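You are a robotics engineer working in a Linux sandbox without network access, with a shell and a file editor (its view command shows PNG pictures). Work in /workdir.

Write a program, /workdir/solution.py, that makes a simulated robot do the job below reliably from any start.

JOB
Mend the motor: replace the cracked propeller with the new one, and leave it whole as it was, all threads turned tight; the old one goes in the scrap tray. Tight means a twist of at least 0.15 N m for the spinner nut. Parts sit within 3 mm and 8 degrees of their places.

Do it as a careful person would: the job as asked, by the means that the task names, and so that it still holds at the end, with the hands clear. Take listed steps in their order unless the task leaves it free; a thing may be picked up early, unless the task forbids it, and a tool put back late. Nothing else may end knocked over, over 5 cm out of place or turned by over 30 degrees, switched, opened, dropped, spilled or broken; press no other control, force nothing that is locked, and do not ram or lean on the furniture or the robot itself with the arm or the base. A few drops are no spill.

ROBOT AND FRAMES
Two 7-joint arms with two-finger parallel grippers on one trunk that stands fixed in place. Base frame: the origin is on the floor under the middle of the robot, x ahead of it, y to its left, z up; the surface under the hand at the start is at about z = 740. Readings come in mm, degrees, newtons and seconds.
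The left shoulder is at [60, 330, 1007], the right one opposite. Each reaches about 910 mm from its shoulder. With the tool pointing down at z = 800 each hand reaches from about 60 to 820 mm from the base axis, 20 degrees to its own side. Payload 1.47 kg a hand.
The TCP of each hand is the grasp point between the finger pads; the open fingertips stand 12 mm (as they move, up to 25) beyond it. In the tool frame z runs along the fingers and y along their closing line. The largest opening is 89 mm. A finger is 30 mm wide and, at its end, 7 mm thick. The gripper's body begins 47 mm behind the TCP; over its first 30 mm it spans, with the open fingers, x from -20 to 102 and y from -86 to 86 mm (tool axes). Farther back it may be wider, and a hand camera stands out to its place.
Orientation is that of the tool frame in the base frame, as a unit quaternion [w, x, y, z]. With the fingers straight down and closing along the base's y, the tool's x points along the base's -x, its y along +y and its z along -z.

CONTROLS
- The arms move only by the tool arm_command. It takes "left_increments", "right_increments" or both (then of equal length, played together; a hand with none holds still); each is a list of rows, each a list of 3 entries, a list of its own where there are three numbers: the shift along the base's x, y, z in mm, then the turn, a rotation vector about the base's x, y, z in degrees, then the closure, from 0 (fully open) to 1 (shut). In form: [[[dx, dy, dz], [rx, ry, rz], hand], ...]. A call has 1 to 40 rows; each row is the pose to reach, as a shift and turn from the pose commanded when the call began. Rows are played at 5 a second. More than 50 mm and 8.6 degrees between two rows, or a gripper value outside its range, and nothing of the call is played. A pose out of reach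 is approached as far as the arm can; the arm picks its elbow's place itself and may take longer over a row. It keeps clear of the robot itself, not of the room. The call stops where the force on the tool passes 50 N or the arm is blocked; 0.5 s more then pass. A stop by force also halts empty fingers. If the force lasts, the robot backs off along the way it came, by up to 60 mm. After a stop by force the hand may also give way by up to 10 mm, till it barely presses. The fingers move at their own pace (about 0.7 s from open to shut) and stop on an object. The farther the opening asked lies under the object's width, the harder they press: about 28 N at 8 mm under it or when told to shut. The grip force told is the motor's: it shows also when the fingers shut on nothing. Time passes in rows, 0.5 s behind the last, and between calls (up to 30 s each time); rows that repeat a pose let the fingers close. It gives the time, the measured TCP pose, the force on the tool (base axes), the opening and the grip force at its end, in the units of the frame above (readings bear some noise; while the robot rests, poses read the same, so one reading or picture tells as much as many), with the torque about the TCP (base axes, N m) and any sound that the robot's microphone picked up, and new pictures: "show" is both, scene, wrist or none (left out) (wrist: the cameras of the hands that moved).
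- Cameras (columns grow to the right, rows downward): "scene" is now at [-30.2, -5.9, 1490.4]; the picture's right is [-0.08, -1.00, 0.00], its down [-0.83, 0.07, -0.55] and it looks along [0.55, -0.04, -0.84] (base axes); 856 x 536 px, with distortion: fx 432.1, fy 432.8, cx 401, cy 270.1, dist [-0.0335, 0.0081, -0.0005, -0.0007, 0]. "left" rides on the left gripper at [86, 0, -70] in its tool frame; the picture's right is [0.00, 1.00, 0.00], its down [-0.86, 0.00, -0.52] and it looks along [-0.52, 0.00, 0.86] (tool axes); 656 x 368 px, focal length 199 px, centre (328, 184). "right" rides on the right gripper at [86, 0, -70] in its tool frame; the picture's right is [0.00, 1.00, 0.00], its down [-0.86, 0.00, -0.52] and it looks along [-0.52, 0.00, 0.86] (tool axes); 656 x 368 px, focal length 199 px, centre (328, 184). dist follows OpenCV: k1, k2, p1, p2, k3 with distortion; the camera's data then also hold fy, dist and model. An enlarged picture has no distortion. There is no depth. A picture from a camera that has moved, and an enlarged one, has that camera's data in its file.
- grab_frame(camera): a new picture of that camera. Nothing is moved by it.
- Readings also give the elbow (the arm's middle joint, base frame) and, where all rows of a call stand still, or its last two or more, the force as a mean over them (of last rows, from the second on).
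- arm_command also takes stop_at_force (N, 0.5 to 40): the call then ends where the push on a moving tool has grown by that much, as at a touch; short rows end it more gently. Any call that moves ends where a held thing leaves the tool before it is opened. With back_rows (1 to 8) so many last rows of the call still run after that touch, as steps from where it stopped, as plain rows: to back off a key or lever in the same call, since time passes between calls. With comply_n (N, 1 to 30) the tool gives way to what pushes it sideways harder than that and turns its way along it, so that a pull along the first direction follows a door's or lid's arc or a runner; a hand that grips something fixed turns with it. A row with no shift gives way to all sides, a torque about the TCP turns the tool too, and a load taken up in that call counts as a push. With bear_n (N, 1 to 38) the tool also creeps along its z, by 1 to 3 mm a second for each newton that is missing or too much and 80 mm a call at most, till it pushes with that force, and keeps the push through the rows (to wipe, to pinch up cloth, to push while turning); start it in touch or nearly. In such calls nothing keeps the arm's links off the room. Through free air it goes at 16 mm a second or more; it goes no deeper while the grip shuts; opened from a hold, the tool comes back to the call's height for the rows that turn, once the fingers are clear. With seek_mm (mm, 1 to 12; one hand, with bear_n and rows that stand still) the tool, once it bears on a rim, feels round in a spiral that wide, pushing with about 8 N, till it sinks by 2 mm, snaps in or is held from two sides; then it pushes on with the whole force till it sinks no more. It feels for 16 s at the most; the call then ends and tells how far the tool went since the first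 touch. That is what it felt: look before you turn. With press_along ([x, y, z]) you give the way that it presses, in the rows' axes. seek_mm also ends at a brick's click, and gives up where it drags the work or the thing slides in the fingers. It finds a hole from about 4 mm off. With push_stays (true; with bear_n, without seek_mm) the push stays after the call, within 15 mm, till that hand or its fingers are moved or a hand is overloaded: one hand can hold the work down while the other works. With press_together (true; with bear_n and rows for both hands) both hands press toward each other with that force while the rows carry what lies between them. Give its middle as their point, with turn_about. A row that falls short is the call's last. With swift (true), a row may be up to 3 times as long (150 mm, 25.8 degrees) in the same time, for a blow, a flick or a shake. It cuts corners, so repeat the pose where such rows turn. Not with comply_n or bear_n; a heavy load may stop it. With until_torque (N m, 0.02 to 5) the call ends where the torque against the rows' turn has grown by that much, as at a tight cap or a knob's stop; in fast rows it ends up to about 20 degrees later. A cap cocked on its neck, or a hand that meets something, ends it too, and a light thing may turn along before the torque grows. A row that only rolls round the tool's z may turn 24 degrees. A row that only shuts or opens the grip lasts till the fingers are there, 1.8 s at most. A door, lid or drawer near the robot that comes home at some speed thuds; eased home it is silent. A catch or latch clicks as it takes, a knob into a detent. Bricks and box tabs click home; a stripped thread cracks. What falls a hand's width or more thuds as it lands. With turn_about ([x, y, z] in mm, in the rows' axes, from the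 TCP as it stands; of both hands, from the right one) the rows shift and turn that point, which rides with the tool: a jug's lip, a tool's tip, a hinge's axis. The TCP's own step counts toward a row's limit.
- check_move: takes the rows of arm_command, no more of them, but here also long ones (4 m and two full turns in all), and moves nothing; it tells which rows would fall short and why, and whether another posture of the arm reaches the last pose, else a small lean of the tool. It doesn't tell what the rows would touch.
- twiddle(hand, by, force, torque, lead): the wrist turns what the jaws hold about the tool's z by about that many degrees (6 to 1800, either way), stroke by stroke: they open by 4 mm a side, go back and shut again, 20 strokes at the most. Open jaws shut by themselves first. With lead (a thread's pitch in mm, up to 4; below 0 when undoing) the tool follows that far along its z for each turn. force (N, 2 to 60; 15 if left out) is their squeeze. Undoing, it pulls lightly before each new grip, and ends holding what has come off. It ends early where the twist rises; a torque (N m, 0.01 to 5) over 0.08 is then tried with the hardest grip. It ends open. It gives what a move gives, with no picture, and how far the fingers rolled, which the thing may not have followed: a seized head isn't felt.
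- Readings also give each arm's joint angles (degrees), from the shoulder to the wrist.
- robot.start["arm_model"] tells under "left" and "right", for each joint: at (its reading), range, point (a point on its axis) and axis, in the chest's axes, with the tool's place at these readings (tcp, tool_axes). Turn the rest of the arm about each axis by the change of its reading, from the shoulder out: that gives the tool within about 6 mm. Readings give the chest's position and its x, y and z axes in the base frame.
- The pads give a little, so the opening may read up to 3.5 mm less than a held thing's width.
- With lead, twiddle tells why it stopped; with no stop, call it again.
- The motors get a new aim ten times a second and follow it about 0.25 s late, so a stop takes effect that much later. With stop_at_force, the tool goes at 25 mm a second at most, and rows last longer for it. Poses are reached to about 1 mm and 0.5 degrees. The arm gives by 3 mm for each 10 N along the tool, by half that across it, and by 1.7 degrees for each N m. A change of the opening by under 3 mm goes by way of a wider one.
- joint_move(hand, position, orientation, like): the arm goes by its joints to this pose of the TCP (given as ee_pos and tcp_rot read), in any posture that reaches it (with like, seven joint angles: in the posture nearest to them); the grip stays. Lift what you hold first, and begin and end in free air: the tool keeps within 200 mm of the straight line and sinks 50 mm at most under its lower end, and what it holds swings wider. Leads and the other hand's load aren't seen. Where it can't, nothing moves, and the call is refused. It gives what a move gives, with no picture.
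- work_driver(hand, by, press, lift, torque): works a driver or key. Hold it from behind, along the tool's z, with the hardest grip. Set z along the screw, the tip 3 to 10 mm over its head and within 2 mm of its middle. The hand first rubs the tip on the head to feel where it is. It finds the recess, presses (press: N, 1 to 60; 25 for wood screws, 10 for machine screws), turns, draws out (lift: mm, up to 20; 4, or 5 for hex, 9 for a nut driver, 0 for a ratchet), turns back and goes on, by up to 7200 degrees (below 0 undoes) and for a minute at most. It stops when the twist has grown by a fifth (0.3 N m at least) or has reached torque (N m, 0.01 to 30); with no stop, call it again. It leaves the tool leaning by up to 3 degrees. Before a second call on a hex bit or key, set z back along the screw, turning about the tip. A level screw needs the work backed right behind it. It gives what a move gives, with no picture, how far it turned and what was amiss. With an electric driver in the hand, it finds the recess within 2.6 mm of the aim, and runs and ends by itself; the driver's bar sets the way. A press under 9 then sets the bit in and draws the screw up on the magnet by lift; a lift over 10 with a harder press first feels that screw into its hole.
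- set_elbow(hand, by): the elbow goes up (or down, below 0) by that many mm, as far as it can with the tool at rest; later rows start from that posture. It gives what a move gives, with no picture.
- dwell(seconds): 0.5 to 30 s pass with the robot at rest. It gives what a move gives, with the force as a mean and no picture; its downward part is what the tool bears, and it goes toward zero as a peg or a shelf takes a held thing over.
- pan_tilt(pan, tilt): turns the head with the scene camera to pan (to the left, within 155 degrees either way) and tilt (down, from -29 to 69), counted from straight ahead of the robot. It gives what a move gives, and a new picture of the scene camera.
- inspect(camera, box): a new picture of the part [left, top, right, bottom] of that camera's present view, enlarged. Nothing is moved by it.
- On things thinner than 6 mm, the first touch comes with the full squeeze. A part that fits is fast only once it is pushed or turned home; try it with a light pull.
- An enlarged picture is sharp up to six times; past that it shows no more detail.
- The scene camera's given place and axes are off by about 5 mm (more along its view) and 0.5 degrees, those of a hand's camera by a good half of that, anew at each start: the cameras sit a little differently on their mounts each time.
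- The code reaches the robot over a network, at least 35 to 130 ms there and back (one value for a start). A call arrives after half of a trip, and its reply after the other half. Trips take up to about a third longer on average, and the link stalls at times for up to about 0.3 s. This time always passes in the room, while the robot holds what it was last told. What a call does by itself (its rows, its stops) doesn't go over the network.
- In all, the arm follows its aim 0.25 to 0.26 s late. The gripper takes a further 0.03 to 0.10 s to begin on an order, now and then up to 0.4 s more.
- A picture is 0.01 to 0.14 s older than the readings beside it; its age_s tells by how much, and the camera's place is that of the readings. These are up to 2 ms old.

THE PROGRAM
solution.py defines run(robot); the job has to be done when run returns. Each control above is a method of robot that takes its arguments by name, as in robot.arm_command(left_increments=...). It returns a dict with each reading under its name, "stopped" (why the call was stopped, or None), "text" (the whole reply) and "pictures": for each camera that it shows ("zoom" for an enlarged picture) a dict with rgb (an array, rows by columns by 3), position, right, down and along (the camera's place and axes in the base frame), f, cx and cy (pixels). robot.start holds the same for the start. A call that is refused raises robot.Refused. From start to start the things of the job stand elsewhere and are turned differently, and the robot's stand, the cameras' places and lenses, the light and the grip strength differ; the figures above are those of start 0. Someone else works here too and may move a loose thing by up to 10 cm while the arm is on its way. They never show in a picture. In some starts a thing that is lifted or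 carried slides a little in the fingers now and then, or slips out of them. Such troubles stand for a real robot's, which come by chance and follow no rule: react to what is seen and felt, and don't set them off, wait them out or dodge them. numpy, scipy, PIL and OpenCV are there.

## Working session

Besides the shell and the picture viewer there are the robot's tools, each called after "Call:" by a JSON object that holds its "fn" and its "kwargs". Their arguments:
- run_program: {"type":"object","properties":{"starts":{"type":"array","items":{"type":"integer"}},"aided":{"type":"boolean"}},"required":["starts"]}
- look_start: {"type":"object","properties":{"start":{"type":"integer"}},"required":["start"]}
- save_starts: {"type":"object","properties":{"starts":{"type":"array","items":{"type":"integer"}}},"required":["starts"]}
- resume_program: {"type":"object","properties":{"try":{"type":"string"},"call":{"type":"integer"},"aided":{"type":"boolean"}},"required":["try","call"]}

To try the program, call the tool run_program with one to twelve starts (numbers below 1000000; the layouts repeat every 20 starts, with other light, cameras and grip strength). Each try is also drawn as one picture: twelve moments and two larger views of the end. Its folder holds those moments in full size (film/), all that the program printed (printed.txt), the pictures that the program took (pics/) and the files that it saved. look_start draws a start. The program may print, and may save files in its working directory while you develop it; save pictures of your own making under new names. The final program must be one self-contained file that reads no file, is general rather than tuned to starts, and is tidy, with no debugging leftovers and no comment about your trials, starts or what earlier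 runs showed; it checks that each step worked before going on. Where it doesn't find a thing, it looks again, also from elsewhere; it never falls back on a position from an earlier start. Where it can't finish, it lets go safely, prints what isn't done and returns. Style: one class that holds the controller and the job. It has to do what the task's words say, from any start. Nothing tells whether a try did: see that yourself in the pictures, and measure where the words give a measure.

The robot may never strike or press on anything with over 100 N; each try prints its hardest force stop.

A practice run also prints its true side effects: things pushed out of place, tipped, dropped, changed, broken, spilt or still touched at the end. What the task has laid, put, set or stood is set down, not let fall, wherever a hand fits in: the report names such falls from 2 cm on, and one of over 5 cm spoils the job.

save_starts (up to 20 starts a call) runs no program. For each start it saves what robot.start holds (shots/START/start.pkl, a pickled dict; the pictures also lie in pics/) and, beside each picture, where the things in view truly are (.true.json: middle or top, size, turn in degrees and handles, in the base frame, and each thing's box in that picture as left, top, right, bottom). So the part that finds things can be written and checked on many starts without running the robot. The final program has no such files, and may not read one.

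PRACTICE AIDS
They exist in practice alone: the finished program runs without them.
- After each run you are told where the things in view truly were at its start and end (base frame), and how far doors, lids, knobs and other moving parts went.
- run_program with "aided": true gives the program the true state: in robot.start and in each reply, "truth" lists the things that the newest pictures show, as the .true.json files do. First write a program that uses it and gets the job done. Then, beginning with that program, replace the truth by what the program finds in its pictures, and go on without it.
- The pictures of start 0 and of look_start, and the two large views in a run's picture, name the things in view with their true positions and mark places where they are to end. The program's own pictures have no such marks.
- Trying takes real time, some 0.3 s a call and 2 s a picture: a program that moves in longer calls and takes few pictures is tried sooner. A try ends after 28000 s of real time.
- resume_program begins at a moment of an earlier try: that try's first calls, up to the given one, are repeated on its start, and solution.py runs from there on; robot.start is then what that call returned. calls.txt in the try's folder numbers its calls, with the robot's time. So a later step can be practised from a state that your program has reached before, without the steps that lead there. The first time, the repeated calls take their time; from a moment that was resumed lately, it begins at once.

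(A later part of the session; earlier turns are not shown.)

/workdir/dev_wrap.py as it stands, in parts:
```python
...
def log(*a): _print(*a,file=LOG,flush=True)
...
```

Call:
{"fn": "run_program", "kwargs": {"starts": [104,139,141,147,154,156], "aided": true}}

```text
start 104: the program ran to its end; ended at 916 s after 318 calls; force stops 0; side effects: none; picture: runs/019_start104/film.png
truly, at the start (base frame, mm): new propeller middle [538.0, 166.0, 746.0], turned 159.0 degrees; spinner nut middle [515.0, -70.0, 822.0], turned -90.0 degrees; cracked propeller middle [515.0, -70.0, 800.0], turned -90.0 degrees; scrap top [485.0, -245.0, 744.0], turned -90.0 degrees; servo wheel middle [485.0, 300.0, 745.0], turned -90.0 degrees; gear cover middle [570.0, 285.0, 751.0], turned -90.0 degrees; scrap tray middle [485.0, -245.0, 752.0], turned -90.0 degrees; plywood rib middle [530.0, -409.0, 763.0], turned -90.0 degrees; plywood rib middle [530.0, -435.0, 763.0], turned -90.0 degrees; end rib middle [530.0, -461.0, 763.0], turned -90.0 degrees; plywood rib middle [530.0, -487.0, 763.0], turned -90.0 degrees
truly, at the end (base frame, mm): new propeller middle [515.0, -70.0, 800.0], turned 90.0 degrees; spinner nut middle [515.0, -70.0, 822.0], turned -180.0 degrees; cracked propeller middle [482.0, -242.0, 750.0], turned 178.0 degrees; scrap top [485.0, -245.0, 744.0], turned -90.0 degrees; plywood rib middle [530.0, -591.0, 763.0], turned -90.0 degrees; end rib middle [530.0, -565.0, 763.0], turned -90.0 degrees; plywood rib middle [530.0, -539.0, 763.0], turned -90.0 degrees; plywood rib middle [530.0, -513.0, 763.0], turned -90.0 degrees; plywood rib middle [530.0, -487.0, 763.0], turned -90.0 degrees; end rib middle [530.0, -461.0,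 763.0], turned -90.0 degrees; plywood rib middle [530.0, -435.0, 763.0], turned -90.0 degrees; plywood rib middle [530.0, -409.0, 763.0], turned -90.0 degrees
Setback: the nut slipped out of the fingers
Setback: the nut slipped out of the fingers
Setback: the nut slipped out of the fingers
Setback: the arm stopped short: dropped
Setback: the new propeller slipped out of the fingers
The motor is mended.

start 139: the program ran to its end; ended at 851 s after 370 calls; force stops 0; side effects: none; picture: runs/019_start139/film.png
truly, at the start (base frame, mm): new propeller middle [456.0, 159.0, 746.0], turned -143.0 degrees; spinner nut middle [565.0, 30.0, 822.0], turned -90.0 degrees; cracked propeller middle [565.0, 30.0, 800.0], turned -90.0 degrees; scrap top [535.0, -145.0, 744.0], turned -90.0 degrees; servo wheel middle [535.0, 400.0, 745.0], turned -90.0 degrees; gear cover middle [620.0, 385.0, 751.0], turned -90.0 degrees; scrap tray middle [535.0, -145.0, 752.0], turned -90.0 degrees; plywood rib middle [580.0, -309.0, 763.0], turned -90.0 degrees; plywood rib middle [580.0, -335.0, 763.0], turned -90.0 degrees; end rib middle [580.0, -361.0, 763.0], turned -90.0 degrees; plywood rib middle [580.0, -387.0, 763.0], turned -90.0 degrees; plywood rib middle [580.0, -413.0, 763.0], turned -90.0 degrees; plywood rib middle [580.0, -439.0, 763.0], turned -90.0 degrees; end rib middle [580.0, -465.0, 763.0], turned -90.0 degrees
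truly, at the end (base frame, mm): new propeller middle [456.0, 159.0, 746.0], turned -143.0 degrees; spinner nut middle [155.0, 47.0, 58.0], turned -12.0 degrees; cracked propeller middle [565.0, 30.0, 800.0], turned -90.0 degrees; scrap top [535.0, -145.0, 744.0], turned -90.0 degrees; plywood rib middle [580.0, -491.0, 763.0], turned -90.0 degrees; end rib middle [580.0, -465.0, 763.0], turned -90.0 degrees; plywood rib middle [580.0, -439.0, 763.0], turned -90.0 degrees
Setback: the nut slipped out of the fingers
Setback: the nut slipped out of the fingers
Setback: the nut could not be picked up
Setback: the nut could not be picked up
Setback: the nut could not be picked up
Not done: taking the nut off; scrapping the cracked propeller; fitting the new propeller; screwing the nut on tight

start 141: the program ran to its end; ended at 492 s after 185 calls; force stops 0; side effects: none; picture: runs/019_start141/film.png
truly, at the start (base frame, mm): new propeller middle [476.0, 55.0, 746.0], turned 24.0 degrees; spinner nut middle [465.0, -70.0, 822.0], turned -90.0 degrees; cracked propeller middle [465.0, -70.0, 800.0], turned -90.0 degrees; scrap top [435.0, -245.0, 744.0], turned -90.0 degrees; scrap tray middle [435.0, -245.0, 752.0], turned -90.0 degrees; plywood rib middle [480.0, -409.0, 763.0], turned -90.0 degrees; plywood rib middle [480.0, -435.0, 763.0], turned -90.0 degrees; end rib middle [480.0, -461.0, 763.0], turned -90.0 degrees; gear cover middle [520.0, 285.0, 751.0], turned -90.0 degrees; leaflet middle [730.0, -180.0, 873.0], turned -76.0 degrees; servo wheel middle [435.0, 300.0, 745.0], turned -90.0 degrees; plywood rib middle [480.0, -487.0, 763.0], turned -90.0 degrees; plywood rib middle [480.0, -513.0, 763.0], turned -90.0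 degrees; plywood rib middle [480.0, -539.0, 763.0], turned -90.0 degrees; end rib middle [480.0, -565.0, 763.0], turned -90.0 degrees
truly, at the end (base frame, mm): new propeller middle [476.0, 55.0, 746.0], turned 24.0 degrees; spinner nut middle [308.0, -67.0, 752.0], turned -158.0 degrees; cracked propeller middle [465.0, -70.0, 800.0], turned -74.0 degrees; scrap top [435.0, -245.0, 744.0], turned -90.0 degrees; plywood rib middle [480.0, -591.0, 763.0], turned -90.0 degrees; end rib middle [480.0, -565.0, 763.0], turned -90.0 degrees; plywood rib middle [480.0, -539.0, 763.0], turned -90.0 degrees; plywood rib middle [480.0, -513.0, 763.0], turned -90.0 degrees; plywood rib middle [480.0, -487.0, 763.0], turned -90.0 degrees; end rib middle [480.0, -461.0, 763.0], turned -90.0 degrees; plywood rib middle [480.0, -435.0, 763.0], turned -90.0 degrees; plywood rib middle [480.0, -409.0, 763.0], turned -90.0 degrees
Setback: the nut slipped out of the fingers
Setback: the nut slipped out of the fingers
Setback: the nut is not found
Setback: the arm stopped short: dropped
While letting go: the nut slipped out of the fingers
Setback: the arm stopped short: stopped in row 3 (right hand): the held thing left the tool; the commanded pose is now the measured one
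Not done: taking the nut off; scrapping the cracked propeller; fitting the new propeller; screwing the nut on tight

start 147: the program ran to its end; ended at 749 s after 259 calls; force stops 0; side effects: none; picture: runs/019_start147/film.png
truly, at the start (base frame, mm): new propeller middle [483.0, -37.0, 746.0], turned -86.0 degrees; spinner nut middle [415.0, -20.0, 822.0], turned -90.0 degrees; cracked propeller middle [415.0, -20.0, 800.0], turned -90.0 degrees; scrap top [385.0, -195.0, 744.0], turned -90.0 degrees; scrap tray middle [385.0, -195.0, 752.0], turned -90.0 degrees; plywood rib middle [430.0, -359.0, 763.0], turned -90.0 degrees; plywood rib middle [430.0, -385.0, 763.0], turned -90.0 degrees; end rib middle [430.0, -411.0, 763.0], turned -90.0 degrees; plywood rib middle [430.0, -437.0, 763.0], turned -90.0 degrees; leaflet middle [623.0, -69.0, 873.0], turned -91.0 degrees; gear cover middle [470.0, 335.0, 751.0], turned -90.0 degrees; plywood rib middle [430.0, -463.0, 763.0], turned -90.0 degrees; servo wheel middle [385.0, 350.0, 745.0], turned -90.0 degrees; plywood rib middle [430.0, -489.0, 763.0], turned -90.0 degrees; end rib middle [430.0, -515.0, 763.0], turned -90.0 degrees; plywood rib middle [430.0, -541.0, 763.0], turned -90.0 degrees
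truly, at the end (base frame, mm): new propeller middle [415.0, -20.0, 800.0], turned -90.0 degrees; spinner nut middle [415.0, -20.0, 822.0], turned 44.0 degrees; cracked propeller middle [388.0, -189.0, 750.0], turned -178.0 degrees; scrap top [385.0, -197.0, 744.0], turned -89.0 degrees; plywood rib middle [430.0, -541.0, 763.0], turned -90.0 degrees; end rib middle [430.0, -515.0, 763.0], turned -90.0 degrees; plywood rib middle [430.0, -489.0, 763.0], turned -90.0 degrees; plywood rib middle [430.0, -463.0, 763.0], turned -90.0 degrees; plywood rib middle [430.0, -437.0, 763.0], turned -90.0 degrees; end rib middle [430.0, -411.0, 763.0], turned -90.0 degrees; plywood rib middle [430.0, -385.0, 763.0], turned -90.0 degrees; plywood rib middle [430.0, -359.0, 763.0], turned -90.0 degrees; servo wheel middle [385.0, 350.0, 745.0], turned -90.0 degrees; leaflet middle [664.0, 470.0, 873.0], turned -90.0 degrees
Setback: the nut slipped out of the fingers
Setback: the nut slipped out of the fingers
Setback: the nut slipped out of the fingers
Setback: the new propeller slipped out of the fingers
The motor is mended.

start 154: the program ran to its end; ended at 566 s after 246 calls; force stops 0; side effects: none; picture: runs/019_start154/film.png
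truly, at the start (base frame, mm): new propeller middle [371.0, -32.0, 746.0], turned 84.0 degrees; spinner nut middle [515.0, -70.0, 822.0], turned -90.0 degrees; cracked propeller middle [515.0, -70.0, 800.0], turned -90.0 degrees; scrap top [485.0, -245.0, 744.0], turned -90.0 degrees; scrap tray middle [485.0, -245.0, 752.0], turned -90.0 degrees; plywood rib middle [530.0, -409.0, 763.0], turned -90.0 degrees; plywood rib middle [530.0, -435.0, 763.0], turned -90.0 degrees; end rib middle [530.0, -461.0, 763.0], turned -90.0 degrees; plywood rib middle [530.0, -487.0, 763.0], turned -90.0 degrees; plywood rib middle [530.0, -513.0, 763.0], turned -90.0 degrees; servo wheel middle [485.0, 300.0, 745.0], turned -90.0 degrees
truly, at the end (base frame, mm): new propeller middle [371.0, -32.0, 746.0], turned 84.0 degrees; spinner nut middle [555.0, 139.0, 752.0], turned 33.0 degrees; cracked propeller middle [515.0, -70.0, 800.0], turned -78.0 degrees; scrap top [485.0, -245.0, 744.0], turned -90.0 degrees; plywood rib middle [530.0, -591.0, 763.0], turned -90.0 degrees; end rib middle [530.0, -565.0, 763.0], turned -90.0 degrees; plywood rib middle [530.0, -539.0, 763.0], turned -90.0 degrees; plywood rib middle [530.0, -513.0, 763.0], turned -90.0 degrees; plywood rib middle [530.0, -487.0, 763.0], turned -90.0 degrees; end rib middle [530.0, -461.0, 763.0], turned -90.0 degrees; plywood rib middle [530.0, -435.0, 763.0], turned -90.0 degrees; plywood rib middle [530.0, -409.0, 763.0], turned -90.0 degrees
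Setback: the nut slipped out of the fingers
Setback: the nut slipped out of the fingers
Setback: the nut is not found
Setback: the nut is not found
Setback: the nut could not be picked up
Not done: taking the nut off; scrapping the cracked propeller; fitting the new propeller; screwing the nut on tight

start 156: the program ran to its end; ended at 633 s after 335 calls; force stops 0; side effects: gearbox leaflet was pushed out of place; picture: runs/019_start156/film.png
truly, at the start (base frame, mm): new propeller middle [304.0, 197.0, 746.0], turned -161.0 degrees; spinner nut middle [415.0, 30.0, 822.0], turned -90.0 degrees; cracked propeller middle [415.0, 30.0, 800.0], turned -90.0 degrees; scrap top [323.0, 17.0, 744.0], turned 177.0 degrees; leaflet middle [576.0, -15.0, 873.0], turned -90.0 degrees; scrap tray middle [323.0, 17.0, 752.0], turned 177.0 degrees; plywood rib middle [430.0, -309.0, 763.0], turned -90.0 degrees; gear cover middle [470.0, 385.0, 751.0], turned -90.0 degrees; servo wheel middle [385.0, 400.0, 745.0], turned -90.0 degrees; plywood rib middle [430.0, -335.0, 763.0], turned -90.0 degrees; end rib middle [430.0, -361.0, 763.0], turned -90.0 degrees; plywood rib middle [430.0, -387.0, 763.0], turned -90.0 degrees; plywood rib middle [430.0, -413.0, 763.0], turned -90.0 degrees
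truly, at the end (base frame, mm): new propeller middle [304.0, 197.0, 746.0], turned -161.0 degrees; spinner nut middle [457.0, -160.0, 755.0], turned 153.0 degrees; cracked propeller middle [415.0, 30.0, 800.0], turned -90.0 degrees; scrap top [323.0, 17.0, 744.0], turned 177.0 degrees; leaflet middle [798.0, 553.0, 873.0], turned -89.0 degrees; plywood rib middle [430.0, -491.0, 763.0], turned -90.0 degrees; end rib middle [430.0, -465.0, 763.0], turned -90.0 degrees; gear cover middle [470.0, 385.0, 751.0], turned -90.0 degrees; plywood rib middle [430.0, -439.0, 763.0], turned -90.0 degrees; plywood rib middle [430.0, -413.0, 763.0], turned -90.0 degrees; plywood rib middle [430.0, -387.0, 763.0], turned -90.0 degrees; end rib middle [430.0, -361.0, 763.0], turned -90.0 degrees; servo wheel middle [385.0, 400.0, 745.0], turned -90.0 degrees; plywood rib middle [430.0, -335.0, 763.0], turned -90.0 degrees; plywood rib middle [430.0, -309.0, 763.0], turned -90.0 degrees
Setback: the nut slipped out of the fingers
Setback: the nut is not found
Setback: the nut could not be picked up
Setback: the nut could not be picked up
Setback: the nut could not be picked up
Setback: the arm stopped short: out of reach
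Setback: the arm stopped short: out of reach
Setback: the arm stopped short: out of reach
Setback: the arm stopped short: out of reach
Setback: the arm stopped short: out of reach
Not done: taking the nut off; scrapping the cracked propeller; fitting the new propeller; screwing the nut on tight
```

```bash
cd /workdir && cat > ev.sh <<'E'
#!/bin/bash
grep -E "DROP|PRINT|SEE fit\(|AXIS|joint_move|pan_tilt${2:+|$2}" runs/$1/log.txt | sed -E "s/  SEE //; s/'truth', //; s/ +/ /g; s/\.0([],])/\1/g; s/ F .* o / o /" | cut -c1-${3:-150}
E
chmod +x ev.sh; ./ev.sh 019_start156 | head -60
```

```text
#2 joint_move l 3.9 [ 329.9 580.3 1110. ] y129.8 [-0.2 0.1] o 88.8 0.1 j7 -92.6 
#4 joint_move r 7.3 [ 330. -580.4 1110. ] y-130.2 [-0.1 0.2] o 89.0 0.1 j7 -92.1 
AXIS left [415.04 30.02 748. ] 90.05406313854218 739.8004065155903 [ 1.36 1.96 -1.97 0.44 0.08 0.26] [ 0.38 -0.85 -0.02] [-22.61 16.83 0. ]
DROP nut [416.5 -88.6 855.6] axis [415. 30.]
PRINT Setback: the nut slipped out of the fingers
fit(('left',) other 0.17 at [392. 19.]) nut [389.75 32.4 752.1 102. 104. ] 0.27 ([457, -160, 755], 153, 0) ERR [-67.2 192.4 -2.9] -51.0
fit(('left',) other 0.38 at [450. 30.]) nut [452.5 28.65 755.4 0. 0. ] 0.38 ([457, -160, 755], 153, 0) ERR [ -4.5 188.6 0.4] 27.0
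fit(('left',) other 0.18 at [382. 131.]) nut [377.5 115.4 752.1 99. 104. ] 0.27 ([457, -160, 755], 153, 0) ERR [-79.5 275.4 -2.9] -54.0
fit(('left',) other 0.37 at [488. 245.]) nut [504.75 265.15 752.1 36. 104. ] 0.43 ([457, -160, 755], 153, 0) ERR [ 47.8 425.2 -2.9] 63.0
fit(('left',) other 0.23 at [635. 371.]) nut [620.5 379.15 752.1 216. 104. ] 0.38 ([457, -160, 755], 153, 0) ERR [163.5 539.2 -2.9] 63.0
PRINT Setback: the nut is not found
fit(('left',) other 0.25 at [648. 411.]) nut [659.25 394.65 752.1 93. 104. ] 0.33 ([457, -160, 755], 153, 0) ERR [202.2 554.6 -2.9] -60.0
fit(('left',) other 0.30 at [629. 375.]) nut [633. 386.4 755.4 0. 0. ] 0.37 ([457, -160, 755], 153, 0) ERR [176. 546.4 0.4] 27.0
fit(('left',) other 0.18 at [635. 380.]) nut [639.5 381.9 752.1 93. 104. ] 0.32 ([457, -160, 755], 153, 0) ERR [182.5 541.9 -2.9] -60.0
fit(('left',) other 0.33 at [634. 382.]) nut [635.25 393.65 755.4 0. 0. ] 0.40 ([457, -160, 755], 153, 0) ERR [178.2 553.6 0.4] 27.0
fit(() other 0.33 at [635. 394.]) nut [635.75 415.15 755.4 0. 0. ] 0.33 ([457, -160, 755], 153, 0) ERR [178.8 575.2 0.4] 27.0
fit(('left',) other 0.33 at [638. 399.]) nut [642. 403.9 755.4 0. 0. ] 0.36 ([457, -160, 755], 153, 0) ERR [185. 563.9 0.4] 27.0
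fit(() other 0.26 at [642. 404.]) nut [660. 384.65 752.1 96. 104. ] 0.33 ([457, -160, 755], 153, 0) ERR [203. 544.6 -2.9] -57.0
fit(('left',) other -0.04 at [658. 392.]) nut None 0.21 ([457, -160, 755], 153, 0) 
fit(('left',) other -0.00 at [652. 426.]) nut [644.25 441.65 752.1 285. 104. ] 0.28 ([457, -160, 755], 153, 0) ERR [187.2 601.6 -2.9] -48.0
fit(('left',) other 0.32 at [644. 436.]) nut [649.25 425.15 755.4 0. 0. ] 0.35 ([457, -160, 755], 153, 0) ERR [192.2 585.2 0.4] 27.0
fit(() other 0.29 at [649. 425.]) nut [659.5 414.15 755.4 0. 0. ] 0.30 ([457, -160, 755], 153, 0) ERR [202.5 574.2 0.4] 27.0
fit(('left',) other 0.25 at [664. 432.]) nut [670.25 423.65 752.1 99. 104. ] 0.30 ([457, -160, 755], 153, 0) ERR [213.2 583.6 -2.9] -54.0
fit(('left',) other 0.35 at [662. 440.]) nut [668. 429.65 755.4 0. 0. ] 0.36 ([457, -160, 755], 153, 0) ERR [211. 589.6 0.4] 27.0
fit(() other 0.26 at [668. 430.]) nut [670.75 449.9 755.4 0. 0. ] 0.26 ([457, -160, 755], 153, 0) ERR [213.8 609.9 0.4] 27.0
PRINT Setback: the nut could not be picked up
fit(('left',) other 0.31 at [673. 456.]) nut [676. 472.15 755.4 0. 0. ] 0.31 ([457, -160, 755], 153, 0) ERR [219. 632.2 0.4] 27.0
fit(() other 0.36 at [676. 472.]) nut [678.25 490.4 755.4 0. 0. ] 0.36 ([457, -160, 755], 153, 0) ERR [221.2 650.4 0.4] 27.0
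fit(('left',) other 0.36 at [654. 586.]) nut [654.75 607.65 755.4 0. 0. ] 0.41 ([457, -160, 755], 153, 0) ERR [197.8 767.6 0.4] 27.0
fit(('left',) other 0.33 at [653. 604.]) nut [657.5 595.15 755.4 0. 0. ] 0.39 ([457, -160, 755], 153, 0) ERR [200.5 755.2 0.4] 27.0
fit(() other 0.33 at [658. 595.]) nut [658.25 594.9 755.4 0. 0. ] 0.38 ([457, -160, 755], 153, 0) ERR [201.2 754.9 0.4] 27.0
fit(('left',) other 0.31 at [656. 589.]) nut [660. 594.65 755.4 0. 0. ] 0.40 ([457, -160, 755], 153, 0) ERR [203. 754.6 0.4] 27.0
fit(() other 0.32 at [660. 595.]) nut [663.25 594.65 755.4 0. 0. ] 0.38 ([457, -160, 755], 153, 0) ERR [206.2 754.6 0.4] 27.0
fit(('left',) other 0.32 at [663. 585.]) nut [672.5 563.15 755.4 0. 0. ] 0.36 ([457, -160, 755], 153, 0) ERR [215.5 723.2 0.4] 27.0
fit(('left',) other 0.32 at [660. 589.]) nut [671.5 568.4 755.4 0. 0. ] 0.43 ([457, -160, 755], 153, 0) ERR [214.5 728.4 0.4] 27.0
fit(() other 0.34 at [672. 568.]) nut [673.5 558.9 755.4 0. 0. ] 0.42 ([457, -160, 755], 153, 0) ERR [216.5 718.9 0.4] 27.0
fit(('left',) other 0.32 at [668. 565.]) nut [674.25 566.65 755.4 0. 0. ] 0.44 ([457, -160, 755], 153, 0) ERR [217.2 726.6 0.4] 27.0
fit(() other 0.34 at [674. 567.]) nut [676. 562.9 755.4 0. 0. ] 0.41 ([457, -160, 755], 153, 0) ERR [219. 722.9 0.4] 27.0
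fit(('left',) other 0.34 at [668. 607.]) nut [669. 620.65 755.4 0. 0. ] 0.43 ([457, -160, 755], 153, 0) ERR [212. 780.6 0.4] 27.0
fit(('left',) other 0.32 at [669. 601.]) nut [670.5 609.15 755.4 0. 0. ] 0.40 ([457, -160, 755], 153, 0) ERR [213.5 769.2 0.4] 27.0
fit(() other 0.34 at [670. 609.]) nut [673.75 607.4 755.4 0. 0. ] 0.38 ([457, -160, 755], 153, 0) ERR [216.8 767.4 0.4] 27.0
PRINT Setback: the nut could not be picked up
fit(('left',) other 0.17 at [678. 585.]) nut [683.75 566.4 755.4 0. 0. ] 0.34 ([457, -160, 755], 153, 0) ERR [226.8 726.4 0.4] 27.0
fit(('left',) other 0.34 at [678. 562.]) nut [682. 581.9 755.4 0. 0. ] 0.45 ([457, -160, 755], 153, 0) ERR [225. 741.9 0.4] 27.0
fit(() other 0.33 at [682. 582.]) nut [685.5 569.4 755.4 0. 0. ] 0.42 ([457, -160, 755], 153, 0) ERR [228.5 729.4 0.4] 27.0
fit(('left',) other 0.34 at [680. 587.]) nut [684. 583.15 755.4 0. 0. ] 0.45 ([457, -160, 755], 153, 0) ERR [227. 743.2 0.4] 27.0
fit(() other 0.33 at [684. 583.]) nut [686.75 580.65 755.4 0. 0. ] 0.43 ([457, -160, 755], 153, 0) ERR [229.8 740.6 0.4] 27.0
fit(('left',) other 0.32 at [681. 599.]) nut [689. 584.65 755.4 0. 0. ] 0.44 ([457, -160, 755], 153, 0) ERR [232. 744.6 0.4] 27.0
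fit(() other 0.34 at [689. 585.]) nut [692.5 578.65 755.4 0. 0. ] 0.44 ([457, -160, 755], 153, 0) ERR [235.5 738.6 0.4] 27.0
fit(('left',) other 0.34 at [688. 615.]) nut [692.75 594.4 755.4 0. 0. ] 0.45 ([457, -160, 755], 153, 0) ERR [235.8 754.4 0.4] 27.0
fit(() other 0.33 at [693. 594.]) nut [695.5 576.9 755.4 0. 0. ] 0.41 ([457, -160, 755], 153, 0) ERR [238.5 736.9 0.4] 27.0
fit(('left',) other 0.34 at [694. 581.]) nut [696.5 594.9 755.4 0. 0. ] 0.44 ([457, -160, 755], 153, 0) ERR [239.5 754.9 0.4] 27.0
fit(() other 0.33 at [696. 595.]) nut [699. 587.9 755.4 0. 0. ] 0.43 ([457, -160, 755], 153, 0) ERR [242. 747.9 0.4] 27.0
fit(('left',) other 0.32 at [699. 586.]) nut [706.5 594.15 755.4 0. 0. ] 0.46 ([457, -160, 755], 153, 0) ERR [249.5 754.2 0.4] 27.0
fit(() other 0.36 at [706. 594.]) nut [709. 598.4 755.4 0. 0. ] 0.45 ([457, -160, 755], 153, 0) ERR [252. 758.4 0.4] 27.0
PRINT Setback: the nut could not be picked up
PRINT Setback: the arm stopped short: out of reach
PRINT Setback: the arm stopped short: out of reach
PRINT Setback: the arm stopped short: out of reach
PRINT Setback: the arm stopped short: out of reach
```

```bash
cd /workdir && ./ev.sh 019_start154 | head -42
```

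```text
#2 joint_move l 3.8 [ 330.6 579.4 1109.8] y129.8 [ 0.3 -0. ] o 88.7 0.0 j7 -92.2 
#4 joint_move r 7.6 [ 329.6 -580. 1109.6] y-130.1 [-0. 0.3] o 88.7 0.1 j7 -92.3 
AXIS right [514.61 -69.72 748.11] 89.98734448512845 739.9145131390777 [ 0.23 0.74 2.26 0.12 -0.07 -0.02] [-0.72 -0.7 -0.33] [ 4.9 -3.98 0. ]
DROP nut [484.5 10.4 856.5] axis [515. -70.]
PRINT Setback: the nut slipped out of the fingers
fit(('right',) other 0.15 at [544. -54.]) nut None 0.24 ([545, 35, 755], 20, 0) 
fit(('right',) other 0.24 at [540. 44.]) nut [545.5 34.9 755.5 0. 0. ] 0.36 ([545, 35, 755], 20, 0) ERR [ 0.5 -0.1 0.5] -20.0
fit(('right',) other 0.26 at [546. 47.]) nut [544.75 35.15 755.5 0. 0. ] 0.33 ([545, 35, 755], 20, 0) ERR [-0.2 0.1 0.5] -20.0
fit(() other 0.31 at [545. 35.]) nut [545.5 34.65 755.5 0. 0. ] 0.39 ([545, 35, 755], 20, 0) ERR [ 0.5 -0.4 0.5] -20.0
PRINT Setback: the nut slipped out of the fingers
fit(('right',) other 0.30 at [504. -35.]) nut [492.25 -22.35 755.5 0. 0. ] 0.30 ([555, 139, 752], 33, 106) ERR [ -62.8 -161.4 3.5] -33.0
fit(('right',) other 0.39 at [ 532. -152.]) nut [ 538.25 -156.6 755.5 0. 0. ] 0.39 ([555, 139, 752], 33, 106) ERR [ -16.8 -295.6 3.5] -33.0
fit(('right',) other 0.11 at [498. -87.]) nut [496.25 -66.1 752.2 105. 104. ] 0.35 ([555, 139, 752], 33, 106) ERR [ -58.8 -205.1 0.2] 72.0
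fit(('right',) other 0.11 at [544. -52.]) nut [524.75 -71.85 752.2 51. 104. ] 0.30 ([555, 139, 752], 33, 106) ERR [ -30.2 -210.8 0.2] 18.0
fit(('right',) other 0.14 at [ 487. -110.]) nut [ 493.75 -125.35 752.2 99. 104. ] 0.30 ([555, 139, 752], 33, 106) ERR [ -61.2 -264.4 0.2] 66.0
PRINT Setback: the nut is not found
fit(('right',) other 0.25 at [544. -87.]) nut [541.5 -66.35 752.2 96. 104. ] 0.35 ([555, 139, 752], 33, 106) ERR [ -13.5 -205.4 0.2] 63.0
fit(('right',) other 0.18 at [ 482. -122.]) nut [ 464.25 -120.1 752.2 105. 104. ] 0.33 ([555, 139, 752], 33, 106) ERR [ -90.8 -259.1 0.2] 72.0
fit(('right',) other 0.22 at [ 564. -100.]) nut [ 558.25 -119.35 752.2 288. 104. ] 0.33 ([555, 139, 752], 33, 106) ERR [ 3.2 -258.4 0.2] 75.0
fit(('right',) other 0.20 at [ 486. -139.]) nut [ 468.75 -150.85 752.2 90. 104. ] 0.29 ([555, 139, 752], 33, 106) ERR [ -86.2 -289.8 0.2] 57.0
fit(('right',) other 0.25 at [539. -83.]) nut None 0.25 ([555, 139, 752], 33, 106) 
fit(('right',) other 0.11 at [ 389. -107.]) nut [389.25 -87.85 752.2 288. 104. ] 0.25 ([555, 139, 752], 33, 106) ERR [-165.8 -226.8 0.2] 75.0
PRINT Setback: the nut is not found
fit(('right',) other 0.22 at [259. 42.]) nut None 0.22 ([555, 139, 752], 33, 106) 
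fit(('right',) other 0.15 at [419. 42.]) nut [398.75 22.4 755.5 0. 0. ] 0.25 ([555, 139, 752], 33, 106) ERR [-156.2 -116.6 3.5] -33.0
fit(('right',) other 0.18 at [273. 8.]) nut None 0.18 ([555, 139, 752], 33, 106) 
fit(('right',) other 0.17 at [395. -60.]) nut [389.25 -81.1 752.2 108. 104. ] 0.33 ([555, 139, 752], 33, 106) ERR [-165.8 -220.1 0.2] 75.0
fit(('right',) other 0.08 at [287. -63.]) nut None 0.19 ([555, 139, 752], 33, 106) 
fit(('right',) other 0.17 at [391. -53.]) nut None 0.19 ([555, 139, 752], 33, 106) 
fit(('right',) other 0.03 at [335. 49.]) nut None 0.13 ([555, 139, 752], 33, 106) 
fit(('right',) other 0.21 at [275. 39.]) nut None 0.21 ([555, 139, 752], 33, 106) 
fit(('right',) other 0.19 at [519. -23.]) nut [515.75 -17.6 752.2 285. 104. ] 0.32 ([555, 139, 752], 33, 106) ERR [ -39.2 -156.6 0.2] 72.0
fit(('right',) other 0.25 at [504. -34.]) nut [492.5 -18.1 755.5 0. 0. ] 0.25 ([555, 139, 752], 33, 106) ERR [ -62.5 -157.1 3.5] -33.0
fit(() other 0.26 at [492. -18.]) nut [507.75 -38.6 755.5 0. 0. ] 0.26 ([555, 139, 752], 33, 106) ERR [ -47.2 -177.6 3.5] -33.0
fit(('right',) other 0.38 at [ 524. -145.]) nut [ 526. -155.1 755.5 0. 0. ] 0.38 ([555, 139, 752], 33, 106) ERR [ -29. -294.1 3.5] -33.0
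fit(('right',) other 0.27 at [510. -81.]) nut [512. -91.85 755.5 0. 0. ] 0.27 ([555, 139, 752], 33, 106) ERR [ -43. -230.8 3.5] -33.0
fit(('right',) other 0.26 at [ 524. -104.]) nut [ 526. -111.6 755.5 0. 0. ] 0.28 ([555, 139, 752], 33, 106) ERR [ -29. -250.6 3.5] -33.0
fit(() other 0.31 at [ 526. -112.]) nut [ 517.25 -103.85 755.5 0. 0. ] 0.35 ([555, 139, 752], 33, 106) ERR [ -37.8 -242.8 3.5] -33.0
fit(('right',) other 0.25 at [521. -98.]) nut [ 524. -106.85 755.5 0. 0. ] 0.32 ([555, 139, 752], 33, 106) ERR [ -31. -245.8 3.5] -33.0
fit(() other 0.31 at [ 524. -107.]) nut [ 519.25 -108.1 755.5 0. 0. ] 0.37 ([555, 139, 752], 33, 106) ERR [ -35.8 -247.1 3.5] -33.0
fit(('right',) other 0.27 at [521. -96.]) nut [ 523.25 -104.85 755.5 0. 0. ] 0.33 ([555, 139, 752], 33, 106) ERR [ -31.8 -243.8 3.5] -33.0
fit(() other 0.32 at [ 523. -105.]) nut [ 520.25 -108.6 755.5 0. 0. ] 0.37 ([555, 139, 752], 33, 106) ERR [ -34.8 -247.6 3.5] -33.0
```

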